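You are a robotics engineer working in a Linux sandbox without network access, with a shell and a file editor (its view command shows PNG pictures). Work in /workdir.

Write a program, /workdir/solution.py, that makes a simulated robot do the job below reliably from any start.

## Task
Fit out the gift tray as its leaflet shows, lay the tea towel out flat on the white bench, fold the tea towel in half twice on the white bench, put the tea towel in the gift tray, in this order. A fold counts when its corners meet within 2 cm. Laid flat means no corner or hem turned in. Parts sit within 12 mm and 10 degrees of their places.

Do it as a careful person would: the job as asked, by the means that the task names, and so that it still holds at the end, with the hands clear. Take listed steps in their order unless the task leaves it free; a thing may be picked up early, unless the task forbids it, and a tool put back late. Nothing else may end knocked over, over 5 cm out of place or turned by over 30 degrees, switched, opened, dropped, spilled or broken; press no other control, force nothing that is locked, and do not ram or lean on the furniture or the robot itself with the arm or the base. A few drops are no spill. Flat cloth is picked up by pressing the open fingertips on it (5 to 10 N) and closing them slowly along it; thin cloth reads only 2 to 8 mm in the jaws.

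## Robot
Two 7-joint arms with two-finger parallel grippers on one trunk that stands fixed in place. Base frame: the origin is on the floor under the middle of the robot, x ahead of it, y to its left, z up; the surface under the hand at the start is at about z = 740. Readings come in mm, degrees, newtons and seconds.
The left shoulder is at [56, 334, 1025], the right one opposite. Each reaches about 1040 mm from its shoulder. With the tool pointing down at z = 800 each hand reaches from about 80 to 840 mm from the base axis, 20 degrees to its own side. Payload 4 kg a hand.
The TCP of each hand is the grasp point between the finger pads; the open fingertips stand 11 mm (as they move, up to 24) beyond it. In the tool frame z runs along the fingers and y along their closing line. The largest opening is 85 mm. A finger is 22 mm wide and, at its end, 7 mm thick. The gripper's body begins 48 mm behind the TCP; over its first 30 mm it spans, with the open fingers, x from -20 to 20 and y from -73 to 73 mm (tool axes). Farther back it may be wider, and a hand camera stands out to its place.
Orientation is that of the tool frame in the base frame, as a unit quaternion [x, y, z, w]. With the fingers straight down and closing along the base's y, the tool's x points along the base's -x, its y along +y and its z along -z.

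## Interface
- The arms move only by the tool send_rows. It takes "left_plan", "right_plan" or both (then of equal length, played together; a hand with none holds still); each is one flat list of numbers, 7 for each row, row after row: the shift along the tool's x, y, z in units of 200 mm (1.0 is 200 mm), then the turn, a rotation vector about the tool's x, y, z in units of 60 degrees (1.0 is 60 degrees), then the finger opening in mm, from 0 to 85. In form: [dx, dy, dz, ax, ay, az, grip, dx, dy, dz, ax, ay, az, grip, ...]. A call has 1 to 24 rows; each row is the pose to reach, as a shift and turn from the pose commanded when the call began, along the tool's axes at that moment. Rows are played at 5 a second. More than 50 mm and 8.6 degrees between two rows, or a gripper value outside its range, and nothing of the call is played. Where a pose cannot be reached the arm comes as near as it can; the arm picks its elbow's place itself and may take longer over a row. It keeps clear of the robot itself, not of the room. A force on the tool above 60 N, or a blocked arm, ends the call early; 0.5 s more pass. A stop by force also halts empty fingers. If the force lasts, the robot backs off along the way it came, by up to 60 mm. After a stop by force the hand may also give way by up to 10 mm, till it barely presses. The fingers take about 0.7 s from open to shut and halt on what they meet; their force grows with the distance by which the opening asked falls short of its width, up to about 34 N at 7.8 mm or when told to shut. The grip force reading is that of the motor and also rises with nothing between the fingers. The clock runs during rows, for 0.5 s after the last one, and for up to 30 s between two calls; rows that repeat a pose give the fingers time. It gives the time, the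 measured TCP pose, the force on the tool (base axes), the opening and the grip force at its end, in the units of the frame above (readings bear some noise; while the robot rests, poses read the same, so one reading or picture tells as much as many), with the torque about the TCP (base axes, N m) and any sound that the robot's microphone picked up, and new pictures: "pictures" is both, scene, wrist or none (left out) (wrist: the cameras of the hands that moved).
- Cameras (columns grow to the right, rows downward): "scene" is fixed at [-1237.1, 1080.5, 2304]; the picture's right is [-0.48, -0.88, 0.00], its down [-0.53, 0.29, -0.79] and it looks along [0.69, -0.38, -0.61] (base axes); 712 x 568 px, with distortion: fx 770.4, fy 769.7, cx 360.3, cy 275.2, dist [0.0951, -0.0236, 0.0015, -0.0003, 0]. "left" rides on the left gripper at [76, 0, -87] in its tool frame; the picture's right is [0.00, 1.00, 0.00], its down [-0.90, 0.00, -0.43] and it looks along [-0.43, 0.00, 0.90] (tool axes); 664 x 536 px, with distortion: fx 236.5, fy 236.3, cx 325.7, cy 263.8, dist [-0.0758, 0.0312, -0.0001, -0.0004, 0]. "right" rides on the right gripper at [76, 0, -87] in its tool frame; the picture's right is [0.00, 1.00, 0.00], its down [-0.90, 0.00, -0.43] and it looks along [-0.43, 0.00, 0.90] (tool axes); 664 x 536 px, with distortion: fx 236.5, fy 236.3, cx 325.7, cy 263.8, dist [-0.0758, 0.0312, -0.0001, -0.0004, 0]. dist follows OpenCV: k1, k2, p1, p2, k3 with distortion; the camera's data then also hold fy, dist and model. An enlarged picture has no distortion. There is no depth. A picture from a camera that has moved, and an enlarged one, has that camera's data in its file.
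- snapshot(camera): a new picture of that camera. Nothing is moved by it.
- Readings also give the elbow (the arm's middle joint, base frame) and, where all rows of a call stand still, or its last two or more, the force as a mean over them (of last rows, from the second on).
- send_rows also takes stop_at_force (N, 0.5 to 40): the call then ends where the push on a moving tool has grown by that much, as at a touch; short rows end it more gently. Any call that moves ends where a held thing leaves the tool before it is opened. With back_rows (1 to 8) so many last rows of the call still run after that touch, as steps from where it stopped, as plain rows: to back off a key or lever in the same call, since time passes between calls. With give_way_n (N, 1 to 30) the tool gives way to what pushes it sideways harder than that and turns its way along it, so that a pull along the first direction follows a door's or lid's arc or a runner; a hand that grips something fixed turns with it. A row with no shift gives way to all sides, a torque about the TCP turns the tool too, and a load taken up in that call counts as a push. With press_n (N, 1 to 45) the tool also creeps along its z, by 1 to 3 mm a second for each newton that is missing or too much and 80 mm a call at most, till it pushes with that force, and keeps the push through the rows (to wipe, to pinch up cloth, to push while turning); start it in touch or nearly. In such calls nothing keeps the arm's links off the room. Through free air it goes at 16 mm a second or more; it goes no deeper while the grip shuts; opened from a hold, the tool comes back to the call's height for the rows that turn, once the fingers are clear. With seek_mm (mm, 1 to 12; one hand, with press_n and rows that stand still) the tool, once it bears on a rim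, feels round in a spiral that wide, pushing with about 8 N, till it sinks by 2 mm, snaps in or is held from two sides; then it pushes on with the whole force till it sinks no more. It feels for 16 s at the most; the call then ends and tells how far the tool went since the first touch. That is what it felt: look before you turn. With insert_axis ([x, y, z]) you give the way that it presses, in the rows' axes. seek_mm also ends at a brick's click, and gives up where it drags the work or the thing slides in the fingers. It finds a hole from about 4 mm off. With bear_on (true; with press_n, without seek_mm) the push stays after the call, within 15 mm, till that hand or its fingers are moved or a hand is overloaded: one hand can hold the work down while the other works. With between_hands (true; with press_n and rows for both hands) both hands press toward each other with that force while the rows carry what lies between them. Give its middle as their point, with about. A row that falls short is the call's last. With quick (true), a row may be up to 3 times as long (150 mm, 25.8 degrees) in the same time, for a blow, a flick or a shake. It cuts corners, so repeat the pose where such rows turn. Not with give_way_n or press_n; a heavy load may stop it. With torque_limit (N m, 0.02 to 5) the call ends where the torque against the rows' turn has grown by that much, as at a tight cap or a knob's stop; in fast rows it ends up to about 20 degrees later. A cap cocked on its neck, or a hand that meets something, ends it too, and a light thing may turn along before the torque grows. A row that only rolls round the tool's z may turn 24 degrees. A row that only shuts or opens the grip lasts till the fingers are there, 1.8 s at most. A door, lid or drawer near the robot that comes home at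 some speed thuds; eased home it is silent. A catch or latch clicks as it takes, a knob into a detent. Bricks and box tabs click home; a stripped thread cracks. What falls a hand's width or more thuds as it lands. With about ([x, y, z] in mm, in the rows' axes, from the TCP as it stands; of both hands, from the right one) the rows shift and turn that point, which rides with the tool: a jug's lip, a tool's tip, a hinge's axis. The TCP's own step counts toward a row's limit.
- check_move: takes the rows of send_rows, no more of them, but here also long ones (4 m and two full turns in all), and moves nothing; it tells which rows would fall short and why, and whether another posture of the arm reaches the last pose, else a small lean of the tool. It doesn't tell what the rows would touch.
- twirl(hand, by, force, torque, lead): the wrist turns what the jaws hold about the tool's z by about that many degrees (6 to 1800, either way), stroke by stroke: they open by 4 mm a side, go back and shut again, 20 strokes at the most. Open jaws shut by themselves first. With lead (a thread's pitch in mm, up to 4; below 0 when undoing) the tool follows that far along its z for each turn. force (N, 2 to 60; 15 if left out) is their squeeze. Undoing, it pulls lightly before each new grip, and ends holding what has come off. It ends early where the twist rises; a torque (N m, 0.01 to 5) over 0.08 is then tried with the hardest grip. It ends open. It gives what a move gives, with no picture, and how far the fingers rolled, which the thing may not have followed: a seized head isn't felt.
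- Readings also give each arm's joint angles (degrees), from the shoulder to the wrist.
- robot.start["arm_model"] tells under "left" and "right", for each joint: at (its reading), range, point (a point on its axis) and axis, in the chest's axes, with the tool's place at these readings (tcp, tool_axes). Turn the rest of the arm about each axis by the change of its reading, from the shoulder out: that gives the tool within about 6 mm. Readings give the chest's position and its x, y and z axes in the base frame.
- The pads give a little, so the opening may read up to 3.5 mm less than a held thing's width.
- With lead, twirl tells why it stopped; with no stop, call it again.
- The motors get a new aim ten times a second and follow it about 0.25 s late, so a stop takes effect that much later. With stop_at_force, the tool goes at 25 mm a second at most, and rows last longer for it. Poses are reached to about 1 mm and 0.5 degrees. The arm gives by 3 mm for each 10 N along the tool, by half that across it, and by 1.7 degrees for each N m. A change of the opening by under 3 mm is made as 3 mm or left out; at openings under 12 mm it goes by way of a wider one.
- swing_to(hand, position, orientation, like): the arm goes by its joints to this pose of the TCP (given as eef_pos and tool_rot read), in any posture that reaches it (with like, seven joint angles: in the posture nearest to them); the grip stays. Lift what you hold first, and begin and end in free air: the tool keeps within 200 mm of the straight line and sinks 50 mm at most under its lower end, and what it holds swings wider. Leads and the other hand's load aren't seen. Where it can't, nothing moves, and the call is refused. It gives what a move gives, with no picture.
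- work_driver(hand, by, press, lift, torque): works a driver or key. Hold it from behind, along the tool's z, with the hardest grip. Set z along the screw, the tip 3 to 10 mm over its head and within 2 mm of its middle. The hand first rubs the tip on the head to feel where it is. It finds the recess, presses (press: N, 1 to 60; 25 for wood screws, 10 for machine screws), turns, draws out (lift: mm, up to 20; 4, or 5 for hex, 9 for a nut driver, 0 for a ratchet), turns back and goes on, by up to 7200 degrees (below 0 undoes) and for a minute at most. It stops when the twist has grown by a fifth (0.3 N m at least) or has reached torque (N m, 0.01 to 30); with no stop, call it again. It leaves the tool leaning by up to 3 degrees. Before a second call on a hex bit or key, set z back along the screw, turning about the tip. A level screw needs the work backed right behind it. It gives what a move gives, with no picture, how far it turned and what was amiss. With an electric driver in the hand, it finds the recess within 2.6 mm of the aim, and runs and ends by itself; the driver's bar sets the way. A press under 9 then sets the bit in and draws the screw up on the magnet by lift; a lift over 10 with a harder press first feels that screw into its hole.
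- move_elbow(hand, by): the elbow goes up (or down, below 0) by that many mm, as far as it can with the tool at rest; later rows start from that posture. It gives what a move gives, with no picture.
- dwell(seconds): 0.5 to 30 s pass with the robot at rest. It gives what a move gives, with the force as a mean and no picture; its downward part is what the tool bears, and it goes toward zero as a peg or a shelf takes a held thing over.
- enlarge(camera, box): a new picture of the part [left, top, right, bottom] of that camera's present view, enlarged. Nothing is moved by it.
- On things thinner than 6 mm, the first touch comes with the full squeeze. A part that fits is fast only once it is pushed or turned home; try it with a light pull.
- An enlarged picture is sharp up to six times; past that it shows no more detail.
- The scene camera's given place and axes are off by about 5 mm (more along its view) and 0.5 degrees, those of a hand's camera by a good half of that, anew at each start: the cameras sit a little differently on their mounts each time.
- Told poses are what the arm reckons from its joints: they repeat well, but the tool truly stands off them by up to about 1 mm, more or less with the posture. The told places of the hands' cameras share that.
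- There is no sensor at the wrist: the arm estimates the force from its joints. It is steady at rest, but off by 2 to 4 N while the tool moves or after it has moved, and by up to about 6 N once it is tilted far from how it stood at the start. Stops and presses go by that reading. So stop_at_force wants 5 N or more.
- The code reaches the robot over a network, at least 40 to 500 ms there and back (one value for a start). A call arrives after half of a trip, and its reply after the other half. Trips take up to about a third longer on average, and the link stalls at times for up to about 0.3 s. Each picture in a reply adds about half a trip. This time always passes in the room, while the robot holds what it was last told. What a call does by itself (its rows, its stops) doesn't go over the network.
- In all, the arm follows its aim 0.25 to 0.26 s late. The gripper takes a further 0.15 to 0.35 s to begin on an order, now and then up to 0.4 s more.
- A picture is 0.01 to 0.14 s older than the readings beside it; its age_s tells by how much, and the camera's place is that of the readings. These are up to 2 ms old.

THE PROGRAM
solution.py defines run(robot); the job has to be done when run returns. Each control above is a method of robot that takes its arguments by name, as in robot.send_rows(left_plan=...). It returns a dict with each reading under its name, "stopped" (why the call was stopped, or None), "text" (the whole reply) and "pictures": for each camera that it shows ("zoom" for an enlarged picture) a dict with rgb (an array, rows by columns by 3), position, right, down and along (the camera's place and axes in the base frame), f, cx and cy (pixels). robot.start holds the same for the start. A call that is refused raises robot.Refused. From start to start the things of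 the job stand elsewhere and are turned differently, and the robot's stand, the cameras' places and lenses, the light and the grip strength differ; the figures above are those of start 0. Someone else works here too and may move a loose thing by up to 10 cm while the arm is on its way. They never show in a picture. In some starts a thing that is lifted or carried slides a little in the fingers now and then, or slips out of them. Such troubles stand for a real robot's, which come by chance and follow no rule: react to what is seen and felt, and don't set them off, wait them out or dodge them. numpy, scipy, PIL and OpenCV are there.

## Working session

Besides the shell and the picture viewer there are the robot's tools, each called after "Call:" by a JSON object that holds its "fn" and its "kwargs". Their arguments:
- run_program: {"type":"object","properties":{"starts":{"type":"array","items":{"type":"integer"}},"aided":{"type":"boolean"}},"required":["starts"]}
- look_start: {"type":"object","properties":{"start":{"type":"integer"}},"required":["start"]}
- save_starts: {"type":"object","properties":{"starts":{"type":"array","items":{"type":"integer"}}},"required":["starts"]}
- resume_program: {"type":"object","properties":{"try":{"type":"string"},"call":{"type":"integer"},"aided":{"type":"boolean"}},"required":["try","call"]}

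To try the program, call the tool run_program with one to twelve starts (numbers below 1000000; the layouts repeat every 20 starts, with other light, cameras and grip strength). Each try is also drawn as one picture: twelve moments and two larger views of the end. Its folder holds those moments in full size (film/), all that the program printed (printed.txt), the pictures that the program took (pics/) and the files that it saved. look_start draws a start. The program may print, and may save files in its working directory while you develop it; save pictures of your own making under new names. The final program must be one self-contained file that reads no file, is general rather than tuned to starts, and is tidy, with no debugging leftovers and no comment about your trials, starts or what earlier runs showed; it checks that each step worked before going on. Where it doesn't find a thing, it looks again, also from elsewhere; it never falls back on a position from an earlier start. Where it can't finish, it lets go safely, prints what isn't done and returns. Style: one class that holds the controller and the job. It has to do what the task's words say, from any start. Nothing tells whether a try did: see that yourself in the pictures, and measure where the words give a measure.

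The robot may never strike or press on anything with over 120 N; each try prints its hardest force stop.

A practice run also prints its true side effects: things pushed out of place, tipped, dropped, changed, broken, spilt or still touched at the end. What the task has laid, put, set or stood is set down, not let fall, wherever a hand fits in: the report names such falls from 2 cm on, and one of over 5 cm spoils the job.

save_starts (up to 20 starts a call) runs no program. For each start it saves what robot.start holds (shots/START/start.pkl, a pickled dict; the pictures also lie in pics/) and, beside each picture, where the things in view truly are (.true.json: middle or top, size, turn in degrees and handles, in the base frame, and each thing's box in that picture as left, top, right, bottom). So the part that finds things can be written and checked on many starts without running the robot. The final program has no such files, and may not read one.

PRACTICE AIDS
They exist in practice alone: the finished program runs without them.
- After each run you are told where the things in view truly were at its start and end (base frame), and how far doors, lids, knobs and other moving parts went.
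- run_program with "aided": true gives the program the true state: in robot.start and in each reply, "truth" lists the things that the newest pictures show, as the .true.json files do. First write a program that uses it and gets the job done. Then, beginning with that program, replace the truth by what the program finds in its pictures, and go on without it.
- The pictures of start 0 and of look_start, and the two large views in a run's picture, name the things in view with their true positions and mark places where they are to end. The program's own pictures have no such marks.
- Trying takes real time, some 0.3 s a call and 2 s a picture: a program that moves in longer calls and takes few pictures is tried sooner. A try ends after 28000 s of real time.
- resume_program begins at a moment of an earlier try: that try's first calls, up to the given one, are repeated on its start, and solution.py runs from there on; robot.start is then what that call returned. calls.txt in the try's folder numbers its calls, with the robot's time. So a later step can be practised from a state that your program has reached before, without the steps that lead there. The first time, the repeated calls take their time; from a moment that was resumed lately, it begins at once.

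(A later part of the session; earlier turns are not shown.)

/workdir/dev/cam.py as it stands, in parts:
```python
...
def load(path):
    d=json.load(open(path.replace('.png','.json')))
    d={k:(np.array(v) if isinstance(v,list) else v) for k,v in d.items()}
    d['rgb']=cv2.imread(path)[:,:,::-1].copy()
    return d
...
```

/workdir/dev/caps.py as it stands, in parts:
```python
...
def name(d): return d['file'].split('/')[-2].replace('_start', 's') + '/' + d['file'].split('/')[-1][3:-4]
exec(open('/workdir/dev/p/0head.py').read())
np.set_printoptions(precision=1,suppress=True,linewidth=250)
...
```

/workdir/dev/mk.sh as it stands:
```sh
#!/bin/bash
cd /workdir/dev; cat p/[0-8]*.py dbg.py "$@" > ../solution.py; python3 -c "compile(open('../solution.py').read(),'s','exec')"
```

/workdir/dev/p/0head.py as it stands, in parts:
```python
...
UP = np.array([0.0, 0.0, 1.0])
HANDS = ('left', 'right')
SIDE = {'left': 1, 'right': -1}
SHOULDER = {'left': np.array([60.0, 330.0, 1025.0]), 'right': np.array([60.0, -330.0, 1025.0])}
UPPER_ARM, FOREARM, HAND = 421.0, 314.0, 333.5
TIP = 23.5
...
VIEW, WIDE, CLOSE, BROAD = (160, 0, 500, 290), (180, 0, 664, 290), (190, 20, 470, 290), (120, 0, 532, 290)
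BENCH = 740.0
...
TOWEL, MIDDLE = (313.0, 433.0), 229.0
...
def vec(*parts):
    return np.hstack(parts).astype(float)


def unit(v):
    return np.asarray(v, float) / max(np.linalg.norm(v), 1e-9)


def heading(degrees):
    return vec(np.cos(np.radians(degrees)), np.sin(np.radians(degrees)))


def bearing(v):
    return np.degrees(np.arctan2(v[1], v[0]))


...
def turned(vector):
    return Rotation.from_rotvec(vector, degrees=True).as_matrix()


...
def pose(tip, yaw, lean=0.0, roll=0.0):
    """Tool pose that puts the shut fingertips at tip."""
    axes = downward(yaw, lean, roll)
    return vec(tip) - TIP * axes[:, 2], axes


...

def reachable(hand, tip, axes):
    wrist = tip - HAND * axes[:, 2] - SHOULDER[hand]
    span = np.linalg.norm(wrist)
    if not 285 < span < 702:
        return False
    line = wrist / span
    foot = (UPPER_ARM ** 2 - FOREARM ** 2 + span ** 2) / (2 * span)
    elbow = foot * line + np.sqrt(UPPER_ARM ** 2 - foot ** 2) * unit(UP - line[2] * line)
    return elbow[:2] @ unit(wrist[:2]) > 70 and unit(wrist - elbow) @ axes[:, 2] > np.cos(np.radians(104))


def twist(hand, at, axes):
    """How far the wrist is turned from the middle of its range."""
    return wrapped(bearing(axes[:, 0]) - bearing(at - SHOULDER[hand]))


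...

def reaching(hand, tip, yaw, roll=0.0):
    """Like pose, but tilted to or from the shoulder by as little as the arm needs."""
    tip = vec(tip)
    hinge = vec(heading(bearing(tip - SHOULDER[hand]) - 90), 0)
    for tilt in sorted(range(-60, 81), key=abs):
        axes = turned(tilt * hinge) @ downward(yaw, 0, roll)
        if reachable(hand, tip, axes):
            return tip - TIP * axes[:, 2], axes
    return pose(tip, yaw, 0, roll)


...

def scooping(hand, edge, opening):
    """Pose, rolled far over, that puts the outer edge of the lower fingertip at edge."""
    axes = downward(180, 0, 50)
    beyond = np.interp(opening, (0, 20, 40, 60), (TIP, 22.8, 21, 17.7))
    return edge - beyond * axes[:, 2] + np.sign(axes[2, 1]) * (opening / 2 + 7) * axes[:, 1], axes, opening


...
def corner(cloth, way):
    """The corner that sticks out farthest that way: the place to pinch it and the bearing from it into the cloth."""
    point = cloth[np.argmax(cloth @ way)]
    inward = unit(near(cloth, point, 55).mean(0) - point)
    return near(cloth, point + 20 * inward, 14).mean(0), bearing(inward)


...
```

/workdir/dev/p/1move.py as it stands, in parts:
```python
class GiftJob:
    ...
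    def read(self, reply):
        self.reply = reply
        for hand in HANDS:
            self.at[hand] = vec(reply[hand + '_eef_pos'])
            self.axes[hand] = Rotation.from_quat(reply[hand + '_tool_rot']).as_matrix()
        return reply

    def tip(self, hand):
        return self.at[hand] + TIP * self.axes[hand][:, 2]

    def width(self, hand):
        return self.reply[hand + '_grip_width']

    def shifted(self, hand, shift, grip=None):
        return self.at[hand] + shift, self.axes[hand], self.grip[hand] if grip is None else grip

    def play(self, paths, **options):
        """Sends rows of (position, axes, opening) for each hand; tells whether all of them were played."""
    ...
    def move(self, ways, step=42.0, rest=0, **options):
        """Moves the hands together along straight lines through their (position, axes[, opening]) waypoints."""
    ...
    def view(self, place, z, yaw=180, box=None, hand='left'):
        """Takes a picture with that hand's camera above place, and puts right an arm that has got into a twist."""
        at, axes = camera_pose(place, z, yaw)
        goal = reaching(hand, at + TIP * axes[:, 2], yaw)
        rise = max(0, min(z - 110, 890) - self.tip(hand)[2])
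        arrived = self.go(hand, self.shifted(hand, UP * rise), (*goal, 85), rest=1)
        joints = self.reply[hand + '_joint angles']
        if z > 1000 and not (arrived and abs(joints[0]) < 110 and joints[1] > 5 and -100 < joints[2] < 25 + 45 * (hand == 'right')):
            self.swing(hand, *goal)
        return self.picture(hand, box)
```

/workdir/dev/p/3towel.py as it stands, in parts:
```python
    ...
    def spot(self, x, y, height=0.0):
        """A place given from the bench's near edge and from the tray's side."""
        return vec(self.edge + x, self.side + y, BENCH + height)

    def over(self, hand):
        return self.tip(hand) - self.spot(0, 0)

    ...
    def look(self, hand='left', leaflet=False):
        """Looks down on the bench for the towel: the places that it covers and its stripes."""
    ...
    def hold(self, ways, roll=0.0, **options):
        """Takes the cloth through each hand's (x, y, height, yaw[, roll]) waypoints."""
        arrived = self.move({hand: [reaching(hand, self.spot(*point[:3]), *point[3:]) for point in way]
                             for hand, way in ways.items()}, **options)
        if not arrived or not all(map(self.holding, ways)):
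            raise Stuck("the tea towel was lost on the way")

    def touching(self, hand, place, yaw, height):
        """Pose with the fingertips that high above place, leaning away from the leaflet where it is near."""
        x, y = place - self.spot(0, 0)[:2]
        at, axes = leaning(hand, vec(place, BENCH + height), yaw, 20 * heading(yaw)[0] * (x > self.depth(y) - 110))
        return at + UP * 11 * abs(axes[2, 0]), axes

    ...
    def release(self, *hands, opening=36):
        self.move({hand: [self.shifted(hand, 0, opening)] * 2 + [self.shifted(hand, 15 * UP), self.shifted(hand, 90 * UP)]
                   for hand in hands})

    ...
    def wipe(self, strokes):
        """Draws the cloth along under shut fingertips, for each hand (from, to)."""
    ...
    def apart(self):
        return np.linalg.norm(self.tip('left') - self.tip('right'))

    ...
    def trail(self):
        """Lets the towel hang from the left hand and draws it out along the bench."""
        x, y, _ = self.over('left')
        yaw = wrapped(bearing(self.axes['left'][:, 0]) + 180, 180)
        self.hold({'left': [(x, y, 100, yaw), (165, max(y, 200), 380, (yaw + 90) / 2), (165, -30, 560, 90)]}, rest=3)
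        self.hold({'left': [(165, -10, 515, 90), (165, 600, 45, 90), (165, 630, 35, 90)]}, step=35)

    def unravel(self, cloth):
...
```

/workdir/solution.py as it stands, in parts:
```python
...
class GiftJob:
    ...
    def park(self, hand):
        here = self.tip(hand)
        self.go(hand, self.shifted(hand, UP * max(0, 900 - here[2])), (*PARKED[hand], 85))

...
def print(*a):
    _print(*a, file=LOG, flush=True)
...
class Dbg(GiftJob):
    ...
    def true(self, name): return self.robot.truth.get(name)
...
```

View /workdir/v/m.png

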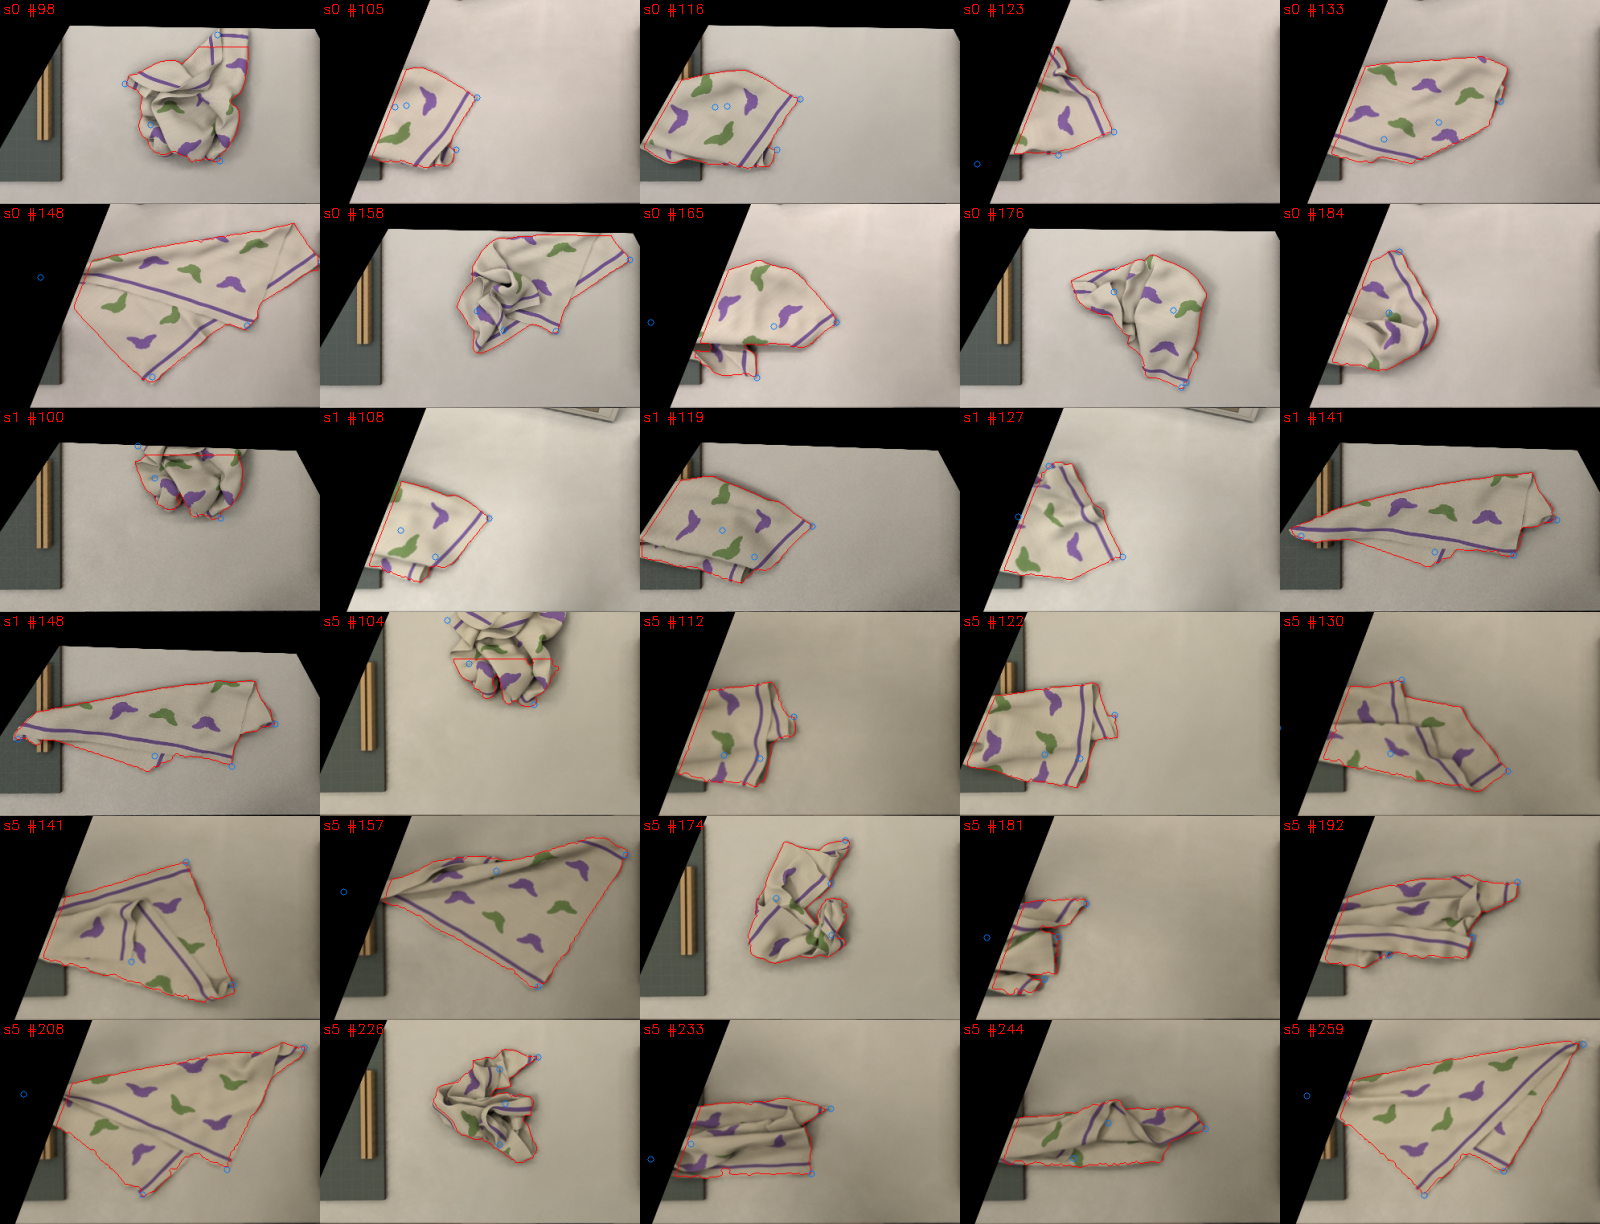

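```bash
cd /workdir/runs; ls -l --time-style=full-iso 040_start5/log.txt 040_start5/cap001* ../solution.py | cut -c24-; cd ../dev; python3 - <<'E'
def sub(f,a,b):
    s=open(f).read(); assert s.count(a)==1,(f,a,s.count(a)); open(f,'w').write(s.replace(a,b))
H='p/0head.py'; M='p/1move.py'; W='p/3towel.py'
s=open(H).read()
a=s.index('def reachable'); b=s.index('def twist')
s=s[:a]+'''def strain(hand, at, axes):
    """How far a pose lies outside of what the arm reaches at ease with its elbow up; 0 inside."""
    wrist = at - HAND * axes[:, 2] - SHOULDER[hand]
    line, span = unit(wrist), np.clip(np.linalg.norm(wrist), 285, 702)
    foot = (UPPER_ARM ** 2 - FOREARM ** 2 + span ** 2) / (2 * span)
    elbow = foot * line + np.sqrt(UPPER_ARM ** 2 - foot ** 2) * unit(UP - line[2] * line)
    bend = np.degrees(np.arccos(np.clip(unit(wrist - elbow) @ axes[:, 2], -1, 1)))
    return abs(np.linalg.norm(wrist) - span) + max(0, 70 - elbow[:2] @ unit(wrist[:2])) / 3 + 2 * max(0, bend - 104)


'''+s[b:]
a=s.index('def reaching'); b=s.index('def scooping')
s=s[:a]+'''def reaching(hand, tip, yaw, roll=0.0, pivot=None):
    """Like pose, but tilted about the tip or a pivot, to or from the shoulder, by as little as the arm needs."""
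    at, axes = pose(tip, yaw, 0, roll)
    pivot = vec(tip if pivot is None else pivot)
    hinge = vec(heading(bearing(at - SHOULDER[hand]) - 90), 0)
    tilts = (turned(tilt * hinge) for tilt in sorted(range(-50, 71), key=abs))
    return easiest(hand, ((pivot + tilt @ (at - pivot), tilt @ axes) for tilt in tilts))


def leaning(hand, tip, yaw, wanted=0.0):
    """Like reaching, but with both fingertips at one height wherever that can be done."""
    level = easiest(hand, (pose(tip, yaw, lean) for lean in sorted(range(-35, 36), key=lambda lean: abs(lean - wanted))))
    return level if strain(hand, *level) < 5 else reaching(hand, tip, yaw)


'''+s[b:]
s=s.replace('def twist(','''def easiest(hand, poses):
    """The first of the poses that is reached at ease, or else the least strained."""
    tried = []
    for candidate in poses:
        tried.append((strain(hand, *candidate), candidate))
        if not tried[-1][0]:
            break
    return min(tried, key=lambda entry: entry[0])[1]


def twist(''').replace('421.0, 314.0, 333.5','421.0, 314.0, 310.0')
open(H,'w').write(s)
sub(M,"goal = reaching(hand, at + TIP * axes[:, 2], yaw)","goal = reaching(hand, at + TIP * axes[:, 2], yaw, pivot=vec(place, BENCH))")
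sub(W,"""        self.hold({'left': [(x, y, 100, yaw), (165, max(y, 200), 380, (yaw + 90) / 2), (165, -30, 560, 90)]}, rest=3)
        self.hold({'left': [(165, -10, 515, 90), (165, 600, 45, 90), (165, 630, 35, 90)]}, step=35)
""","""        out = max(175, 420 - self.edge)
        self.hold({'left': [(x, y, 100, yaw), (out, 150, 330, (yaw + 90) / 2), (out, -40, 500, 90)]}, rest=3)
        self.hold({'left': [(165, 600, 45, 90), (165, 630, 35, 90)]}, step=35)
""")
E
cat > f5.py <<'E'
class T(Dbg):
    def tc(self):
        self.park('right'); self.view(self.spot(215, 225)[:2], 1140, 180, BROAD); return np.array(self.true('tea towel')['own_corners'])
    def trial(self, a, b, g, mode, rows=3, press=7):
        c = self.tc(); n = c[np.argsort(c[:, 0])[:2]]; n = n[np.argsort(-n[:, 1])][:, :2]
        v = unit(n[0] - n[1]); u = vec(v[1], -v[0])
        spots = {h: (n[k] - SIDE[h] * a * v + b * u, 180 + bearing(u) - (90 * SIDE[h] if mode == 'along' else 0)) for k, h in enumerate(HANDS)}
        ways = {}
        for hand, (place, yaw) in spots.items():
            at, axes = self.touching(hand, place, yaw, 2)
            ways[hand] = [(at + 75 * UP, axes, g), (at - 6 * axes[:, 2], axes)]
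        self.move(ways)
        self.play({hand: [self.shifted(hand, 0, g * s) for s in vec(1, 1, 1, np.linspace(1, 0, rows + 1), 0)] for hand in spots}, press_n=press)
        w = [self.width(h) for h in HANDS]; d = self.apart()
        print('trial', a, b, g, mode, rows, press, 'open', self.true('tea towel')['lies_open'], (c - self.spot(0, 0)).astype(int).tolist(), 'w', w, 'apart %d' % d)
        if min(w) < 0.8:
            self.release(*HANDS); return
        yaws = {h: spots[h][1] for h in HANDS}
        self.hold({h: [(*self.over(h)[:2], 70, yaws[h]), (270, MIDDLE + SIDE[h] * (d - 10) / 2, 330, yaws[h])] for h in HANDS}, rest=2)
        middle, line = (self.tip('left') + self.tip('right')) / 2, unit(self.tip('left') - self.tip('right')); P = []
        for span in np.arange(d - 10, d + 60, 8):
            ok = self.move({hand: [self.shifted(hand, middle + SIDE[hand] * span / 2 * line - self.tip(hand))] for hand in HANDS}, rest=2)
            P.append((vec(self.reply['right_wrist_force']) - self.reply['left_wrist_force']) @ line / 2)
            if not ok or P[-1] - P[0] > 4: break
        print('    pulls', np.array(P) - P[0], 'w', [self.width(h) for h in HANDS], 'span %d' % span)
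        way = [(330, 330), (320, 295), (250, 260), (10, 50), (-35, 25)]; span -= 10
        self.hold({hand: [(x, MIDDLE + SIDE[hand] * span / 2, z, yaws[hand]) for x, z in way] for hand in HANDS}, step=25)
        self.release(*HANDS, opening=40)
        cloth, _ = self.look()
        self.wipe({h: (corner(cloth, vec(1, SIDE[h]))[0], self.spot(307, MIDDLE + SIDE[h] * 202)[:2]) for h in HANDS})
def run(robot):
    j = T(robot); j.edge, j.side, j.foot, j.board = 183, 155, vec(0, 370), 474
    for t in ((20, 20, 30, 'along'), (20, 30, 46, 'along'), (20, 39, 46, 'along'), (39, 20, 46, 'across'), (30, 20, 46, 'across'), (48, 20, 46, 'across'), (25, 20, 36, 'across'), (20, 25, 40, 'along', 8)):
        try: j.trial(*t)
        except Stuck as e: print('STUCK', e); break
    print((j.tc() - j.spot(0, 0)).astype(int).tolist(), j.true('tea towel')['lies_open'])
E
./mk.sh f5.py
```

```text
t  54748 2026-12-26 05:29:39.311923478 +0000 ../solution.py
t 127763 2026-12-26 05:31:41.025377124 +0000 040_start5/cap001_searchtray.pkl
t   4998 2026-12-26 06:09:12.058371217 +0000 040_start5/log.txt
```

Call:
{"fn": "resume_program", "kwargs": {"try": "010_start3", "call": 31, "aided": true}}

```text
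start 3: the program ran to its end; ended at 378 s after 88 calls; force stops 0; side effects: gt towel is still touched; picture: runs/041_start3/film.png
truly, at the start (base frame, mm): purple card divider middle [390.0, 653.0, 767.0], turned -90.0 degrees; pink notelet box middle [252.0, 717.0, 767.0], turned -72.0 degrees; blue seal box middle [549.0, 777.0, 766.0], turned 9.0 degrees; yellow peg box middle [455.0, 711.0, 767.0], turned -50.0 degrees; tea towel middle [476.0, 426.0, 760.0], its own corners [[461.0, 511.0, 741.0], [356.0, 417.0, 741.0], [591.0, 390.0, 754.0], [513.0, 546.0, 756.0]], 27% lying open; white bench top [580.0, 330.0, 740.0], turned -90.0 degrees; gift tray top [380.0, -12.0, 744.0], turned -90.0 degrees; gift tray middle [380.0, 20.0, 755.0], turned -90.0 degrees; gift set leaflet middle [683.0, 383.0, 873.0], turned -98.0 degrees; gift parts board middle [390.0, 698.0, 748.0], turned -90.0 degrees
truly, at the end (base frame, mm): purple card divider middle [390.0, 653.0, 767.0], turned -90.0 degrees; pink notelet box middle [252.0, 717.0, 767.0], turned -72.0 degrees; blue seal box middle [549.0, 777.0, 766.0], turned 9.0 degrees; yellow peg box middle [455.0, 711.0, 767.0], turned -50.0 degrees; tea towel middle [196.0, 391.0, 740.0], its own corners [[255.0, 557.0, 745.0], [280.0, 188.0, 741.0], [256.0, 170.0, 743.0], [253.0, 604.0, 741.0]], 47% lying open; white bench top [580.0, 330.0, 740.0], turned -90.0 degrees; gift tray top [380.0, -12.0, 744.0], turned -90.0 degrees; gift set leaflet middle [683.0, 383.0, 873.0], turned -98.0 degrees; gift parts board middle [390.0, 698.0, 748.0], turned -90.0 degrees
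```

```bash
cd /workdir/runs; cat $(ls -d 0* | tail -1)/log.txt | cut -c1-200
```

```text
trial 20 20 30 along 3 7 open 0.94 [[336, 452, 1], [334, 20, 1], [22, 27, 1], [22, 454, 2]] w [2.0, 0.0] apart 383
trial 20 30 46 along 3 7 open 0.93 [[320, 462, 1], [327, 27, 1], [11, 31, 1], [14, 454, 4]] w [2.4, 2.4] apart 380
    pulls [0.  0.5 0.7 3.7 8.9] w [2.4, 2.4] span 402
   #24 short left [399. 584. 901.] for [409. 670. 775.] [-71.  26. -38. 111.  13.  40.  28.]
   #24 short right [409. 332. 889.] for [410. 669. 775.] [ 67.  76.  10.   2.   2.  96. -65.]
   #25 short left [399. 583. 941.] for [399. 584. 981.] [-73.  22. -40. 107.  10.  47.  30.]
   #25 short right [409. 329. 908.] for [409. 332. 969.] [ 68.  73.  29.   5. -15.  96. -64.]
trial 20 39 46 along 3 7 open 0.81 [[224, 451, 1], [226, 16, 1], [-51, 19, 1], [-21, 415, -77]] w [2.0, 2.4] apart 357
    pulls [0.  0.4 0.6 2.7 5.7] w [2.0, 2.4] span 379
   #43 short left [401. 582. 901.] for [411. 669. 775.] [-75.  28. -46. 110.  20.  42.  20.]
   #43 short right [415. 329. 889.] for [411. 668. 775.] [ 68.  76.  53.   2. -40.  97. -64.]
   #44 short left [401. 582. 942.] for [401. 582. 981.] [-78.  25. -49. 107.  16.  49.  24.]
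   #44 short right [415. 327. 909.] for [415. 329. 969.] [ 68.  74.  55.   2. -42.  98. -64.]
trial 39 20 46 across 3 7 open 0.65 [[142, 482, 12], [179, 53, 1], [14, 29, 2], [20, 454, 1]] w [2.0, 0.0] apart 346
trial 30 20 46 across 3 7 open 0.62 [[126, 489, 16], [175, 67, 1], [14, 41, 2], [17, 453, 1]] w [2.0, 3.2] apart 342
    pulls [0.  3.4 7.8] w [2.0, 2.8] span 348
   #66 short left [401. 583. 902.] for [412. 669. 775.] [-81.  32. -56. 110.  30.  45.  12.]
   #66 short right [411. 331. 892.] for [412. 669. 775.] [ 69.  75.  46.   5. -33.  96. -64.]
   #67 short left [400. 584. 941.] for [401. 583. 982.] [-84.  29. -60. 106.  25.  51.  15.]
   #67 short right [411. 328. 912.] for [411. 331. 972.] [ 68.  74.  48.   2. -35.  98. -64.]
trial 48 20 46 across 3 7 open 0.47 [[67, 412, 5], [86, 44, 1], [62, 23, 4], [67, 454, 1]] w [0.0, 2.0] apart 289
trial 25 20 36 across 3 7 open 0.48 [[70, 403, 6], [89, 41, 1], [60, 15, 4], [70, 448, 1]] w [0.0, 2.4] apart 335
trial 20 25 40 along 8 7 open 0.49 [[70, 403, 6], [88, 33, 1], [60, 16, 4], [70, 448, 1]] w [0.0, 0.0] apart 344
[[72, 402, 5], [97, 33, 1], [73, 15, 3], [70, 449, 1]] 0.47
```

```bash
cd /workdir/runs; nproc; uptime; python3 - <<'E'
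import glob,os,pickle,re
for run in ('039_start40','040_start5','040_start3','041_start3'):
    T={}
    for l in open(run+'/calls.txt'):
        m=re.match(r'\s*(\d+)\D+?([\d.]+) s',l)
        if m: T[int(m[1])]=float(m[2])
    fs=sorted(glob.glob(run+'/cap*')); t0=os.path.getmtime(fs[0])
    print(run,[(f.split('_')[-1][:4],pickle.load(open(f,'rb'))['call'],int(os.path.getmtime(f)-t0)) for f in fs[::3]])
E
head -3 040_start5/calls.txt; tail -2 040_start5/calls.txt; for d in 03[5-9]_start* ; do echo -n "$d $(( $(stat -c %Y $d/film.png) - $(stat -c %Y $(ls $d/cap001*)) )) $(tail -1 $d/calls.txt | cut -c1-20); "; done
```

```text
2
 06:37:35 up  4:27,  0 users,  load average: 0.00, 0.00, 0.00
039_start40 [('sear', 5, 0), ('surv', 12, 11), ('surv', 19, 25), ('find', 25, 40), ('find', 40, 74), ('view', 53, 99), ('fiti', 64, 121), ('meas', 76, 143), ('look', 91, 176), ('look', 116, 371), ('look', 140, 490)]
040_start5 [('sear', 5, 0), ('surv', 12, 24), ('surv', 19, 50), ('find', 25, 70), ('find', 39, 128), ('view', 52, 171), ('fiti', 64, 223), ('meas', 76, 259), ('fiti', 89, 298), ('meas', 101, 329), ('look', 122, 552), ('look', 157, 990), ('look', 192, 1476), ('look', 233, 1865)]
040_start3 [('sear', 5, 0), ('surv', 12, 25), ('surv', 19, 52), ('find', 25, 72), ('view', 39, 129), ('fiti', 49, 172), ('meas', 61, 216), ('find', 78, 280), ('view', 94, 326), ('look', 103, 350), ('look', 133, 723)]
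041_start3 [('tc.p', 3, 0), ('tc.p', 28, 268), ('tc.p', 53, 555), ('tc.p', 76, 881)]
1 1.5 s send_rows
2 8.9 s swing_to
3 19.4 s swing_to
264 654.5 s send_rows
265 657.1 s send_rows
035_start0 -1798258521 71 142.0 s enlarge; 035_start1 -1798258517 69 144.0 s enlarge; 035_start10 -1798258571 70 123.6 s enlarge; 035_start12 -1798258573 69 144.4 s enlarge; 035_start15 -1798258579 69 135.8 s enlarge; 035_start16 -1798258516 70 112.5 s enlarge; 035_start18 -1798258513 70 122.5 s enlarge; 035_start2 -1798258517 70 126.8 s enlarge; 035_start4 -1798258576 69 134.7 s enlarge; 035_start5 -1798258512 69 121.4 s enlarge; 035_start7 -1798258573 68 130.6 s enlarge; 035_start9 -1798258573 70 131.3 s enlarge; 036_start11 -1798259653 118 214.1 s enlarge; 036_start13 -1798259660 100 194.3 s enlarge; 036_start14 -1798259659 136 248.2 s enlarge; 036_start6 -1798259654 98 191.7 s send_rows; 036_start7 -1798259659 98 228.6 s send_rows; 036_start8 -1798259653 95 166.7 s enlarge; 037_start26 -1798260119 100 194.7 s send_row; 037_start27 -1798260124 53 110.6 s snapshot; 037_start31 -1798260117 49 81.2 s snapshot; 037_start34 -1798260119 146 249.3 s send_row; 037_start37 -1798260116 50 96.2 s send_rows; 037_start39 -1798260120 135 284.2 s enlarge; 039_start40 -1798261085 151 352.0 s enlarge; 039_start42 -1798261083 249 543.1 s enlarge; 039_start44 -1798261086 183 401.1 s enlarge; 039_start55 -1798261087 152 378.5 s enlarge; 039_start56 -1798261081 149 339.1 s enlarge; 039_start57 -1798261090 128 316.2 s enlarge; 
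```

```bash
cd /workdir/dev; cat > f5.py <<'E'
class T(Dbg):
    def trial(self, mode, g, d, rows=3, press=7, other=18):
        self.robot.enlarge(camera='scene', box=[280, 240, 400, 340]); c = np.array(self.true('tea towel')['own_corners'])
        n = c[[3, 2], :2]; v = unit(n[0] - n[1]); u = vec(v[1], -v[0]); a, b = (other, d) if mode == 'along' else (d, other)
        spots = {h: (n[k] - SIDE[h] * a * v + b * u, 180 + bearing(u) - (90 * SIDE[h] if mode == 'along' else 0)) for k, h in enumerate(HANDS)}
        ways = {}
        for hand, (place, yaw) in spots.items():
            at, axes = self.touching(hand, place, yaw, 2)
            ways[hand] = [(at + 25 * UP, axes, g), (at - 6 * axes[:, 2], axes)]
        self.move(ways)
        self.play({hand: [self.shifted(hand, 0, g * s) for s in vec(1, 1, 1, np.linspace(1, 0, rows + 1), 0)] for hand in spots}, press_n=press)
        print(mode, 'g', g, 'd', d, 'rows', rows, 'press', press, 'w', [self.width(h) for h in HANDS], 'z %.1f %.1f' % (self.tip('left')[2], self.tip('right')[2]), 'F', [self.reply[h + '_wrist_force'][2] for h in HANDS], self.true('tea towel')['lies_open'], (c[[3, 2]] - self.spot(0, 0)).astype(int).tolist())
        self.play({hand: [self.shifted(hand, 0, (g + 6) * s) for s in (0.25, 0.5, 0.75, 1, 1, 1)] for hand in spots}, press_n=6)
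        self.move({h: [self.shifted(h, 25 * UP)] for h in HANDS})
def run(robot):
    j = T(robot); j.edge, j.side, j.foot, j.board = 183, 155, vec(0, 370), 474
    j.move({'left': [pose(j.spot(40, 420, 90), 180)], 'right': [pose(j.spot(40, 60, 90), 180)]})
    for t in (('across', 46, 33), ('across', 46, 39), ('across', 46, 46), ('across', 56, 39), ('across', 38, 27), ('across', 38, 39), ('across', 46, 26), ('across', 46, 20), ('across', 30, 22, 8), ('across', 30, 30, 8),
              ('along', 46, 33), ('along', 46, 39), ('along', 46, 46), ('along', 56, 39), ('along', 38, 27), ('along', 46, 26), ('along', 46, 18), ('along', 30, 20, 8), ('along', 30, 20, 3, 10)):
        j.trial(*t)
E
./mk.sh f5.py
```

```text
(no output)
```

Call:
{"fn": "resume_program", "kwargs": {"try": "010_start3", "call": 31, "aided": true}}

```text
start 3: the program ran to its end; ended at 356 s after 96 calls; force stops 0; side effects: none; picture: runs/042_start3/film.png
truly, at the start (base frame, mm): purple card divider middle [390.0, 653.0, 767.0], turned -90.0 degrees; pink notelet box middle [252.0, 717.0, 767.0], turned -72.0 degrees; blue seal box middle [549.0, 777.0, 766.0], turned 9.0 degrees; yellow peg box middle [455.0, 711.0, 767.0], turned -50.0 degrees; tea towel middle [476.0, 426.0, 760.0], its own corners [[461.0, 511.0, 741.0], [356.0, 417.0, 741.0], [591.0, 390.0, 754.0], [513.0, 546.0, 756.0]], 27% lying open; white bench top [580.0, 330.0, 740.0], turned -90.0 degrees; gift tray top [380.0, -12.0, 744.0], turned -90.0 degrees; gift tray middle [380.0, 20.0, 755.0], turned -90.0 degrees; gift set leaflet middle [683.0, 383.0, 873.0], turned -98.0 degrees; gift parts board middle [390.0, 698.0, 748.0], turned -90.0 degrees
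truly, at the end (base frame, mm): purple card divider middle [390.0, 653.0, 767.0], turned -90.0 degrees; pink notelet box middle [252.0, 717.0, 767.0], turned -72.0 degrees; blue seal box middle [549.0, 777.0, 766.0], turned 9.0 degrees; yellow peg box middle [455.0, 711.0, 767.0], turned -50.0 degrees; tea towel middle [268.0, 409.0, 730.0], its own corners [[412.0, 628.0, 741.0], [415.0, 191.0, 741.0], [174.0, 199.0, 663.0], [182.0, 621.0, 663.0]], 77% lying open; white bench top [580.0, 330.0, 740.0], turned -90.0 degrees; gift parts board middle [390.0, 698.0, 748.0], turned -90.0 degrees; gift tray middle [380.0, 20.0, 755.0], turned -90.0 degrees
```

```bash
cd /workdir/runs; cat $(ls -d 0* | tail -1)/log.txt | cut -c1-200
```

```text
across g 46 d 33 rows 3 press 7 w [2.4, 5.6] z 742.3 742.3 F [6.9, 7.9] 0.95 [[22, 454, 2], [22, 27, 1]]
across g 46 d 39 rows 3 press 7 w [4.8, 5.2] z 742.3 742.4 F [7.7, 8.1] 0.95 [[17, 447, 1], [19, 32, 1]]
across g 46 d 46 rows 3 press 7 w [2.4, 2.4] z 742.4 742.0 F [6.6, 6.6] 0.94 [[16, 451, 6], [16, 39, 1]]
across g 56 d 39 rows 3 press 7 w [7.6, 2.8] z 742.3 743.0 F [6.8, 7.2] 0.96 [[14, 450, 7], [13, 41, 1]]
across g 38 d 27 rows 3 press 7 w [4.1, 6.0] z 742.1 742.1 F [7.5, 6.2] 0.96 [[11, 448, 5], [16, 25, 1]]
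across g 38 d 39 rows 3 press 7 w [3.2, 4.1] z 742.7 742.3 F [7.2, 7.5] 0.94 [[9, 451, 2], [16, 27, 1]]
across g 46 d 26 rows 3 press 7 w [6.4, 0.0] z 742.2 742.0 F [7.3, 7.0] 0.97 [[2, 453, 5], [14, 28, 2]]
across g 46 d 20 rows 3 press 7 w [8.0, 2.4] z 743.4 742.2 F [7.4, 7.0] 0.95 [[2, 457, 2], [7, 40, 1]]
across g 30 d 22 rows 8 press 7 w [2.0, 3.6] z 742.2 742.3 F [8.1, 7.0] 0.95 [[-2, 459, 4], [7, 41, 1]]
across g 30 d 30 rows 8 press 7 w [2.4, 1.5] z 742.3 742.2 F [7.2, 5.9] 0.96 [[-9, 458, 1], [5, 38, 1]]
along g 46 d 33 rows 3 press 7 w [2.4, 2.0] z 742.1 742.0 F [6.5, 7.8] 0.93 [[-16, 458, 0], [4, 38, 1]]
along g 46 d 39 rows 3 press 7 w [8.0, 2.4] z 742.3 742.1 F [8.5, 6.6] 0.92 [[-6, 465, 1], [6, 32, 1]]
along g 46 d 46 rows 3 press 7 w [2.4, 2.8] z 742.2 742.2 F [7.2, 6.4] 0.92 [[-7, 466, 3], [-6, 35, 1]]
along g 56 d 39 rows 3 press 7 w [2.8, 2.8] z 742.4 742.2 F [7.5, 7.2] 0.91 [[-5, 468, 1], [-9, 36, 1]]
along g 38 d 27 rows 3 press 7 w [2.8, 1.5] z 742.1 742.1 F [7.6, 7.8] 0.95 [[-7, 470, 2], [-18, 38, -6]]
along g 46 d 26 rows 3 press 7 w [2.4, 1.5] z 742.3 742.0 F [6.9, 6.9] 0.93 [[-16, 471, -1], [-20, 39, -8]]
along g 46 d 18 rows 3 press 7 w [4.1, 1.5] z 742.2 742.1 F [7.1, 8.4] 0.87 [[-14, 465, -30], [-7, 40, -30]]
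along g 30 d 20 rows 8 press 7 w [0.8, 2.4] z 742.3 742.2 F [6.6, 6.8] 0.84 [[-7, 465, -46], [-10, 42, -45]]
along g 30 d 20 rows 3 press 10 w [2.8, 2.0] z 742.1 742.1 F [10.2, 10.0] 0.79 [[-4, 468, -60], [-4, 45, -62]]
```

```bash
cd /workdir/runs; sed -n '1,/^END/p' 040_start16/log.txt | cut -c1-170 | sed 's/; the commanded.*//' | tail -22; grep -c . 040_start*/log.txt; grep -h "stopped\|short\|refused" 040_start{0,1,3,5,12}/log.txt | awk '{n=substr($1,2)+0; if (n<95) print}' | cut -c1-150; grep -c swing 040_start*/calls.txt
```

```text
#39 t86 divider_seated () -> True
#46 t101 take ([275.7 702.7 788.1] R(y-68.4 t0) 13 62 50.0) -> True
      [pink [483 150 837] y90 t1]
      [pink [483  71 841] y90 t1]
      [pink [484  71 815] y90 t0]
      [pink [483  71 774] y90 t0]
      [pink [504  71 773] y90 t0]
      [pink [504  72 765] y90 t0]
#58 t124 fit_in_box (pink) -> True
#65 t137 take ([566.1 670.1 787.9] R(y-27.1 t0) 13 62 50.0) -> True
      [blue [389  70 846] y-90 t0]
      [blue [389  70 820] y-90 t0]
      [blue [389  71 780] y-90 t0]
      [blue [411  72 780] y-90 t0]
      [blue [411  72 765] y-90 t0]
#75 t155 fit_in_box (blue) -> True
#82 t169 take ([452.2 714.1 788.3] R(y45.5 t0) 13 62 50.0) -> True
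      [yellow [343 168 765] y-77 t90]
   #83 stopped: stopped in row 24 (left hand): the held thing left the tool
   #111 short left [ 437.  860. 1062.] for [ 606. 1204.  873.] [-54.  60.  28.   3. -27. 117.  75.]
STUCK the yellow box wasn't found
END t 235.9 -90.0 ('div', [1, 70, 10], 0) ('pink', [76, 103, 10], 0) ('blue', [-17, 103, 10], 0) ('yellow', [-85, 199, 10], 90)
040_start0/log.txt:59
040_start1/log.txt:51
040_start12/log.txt:60
040_start16/log.txt:48
040_start3/log.txt:52
040_start5/log.txt:75
   #87 stopped: stopped in row 3 (left hand): the force on the tool changed by as much as was asked; the commanded pose now li
040_start0/calls.txt:5
040_start1/calls.txt:6
040_start12/calls.txt:5
040_start16/calls.txt:4
040_start3/calls.txt:4
040_start5/calls.txt:4
```

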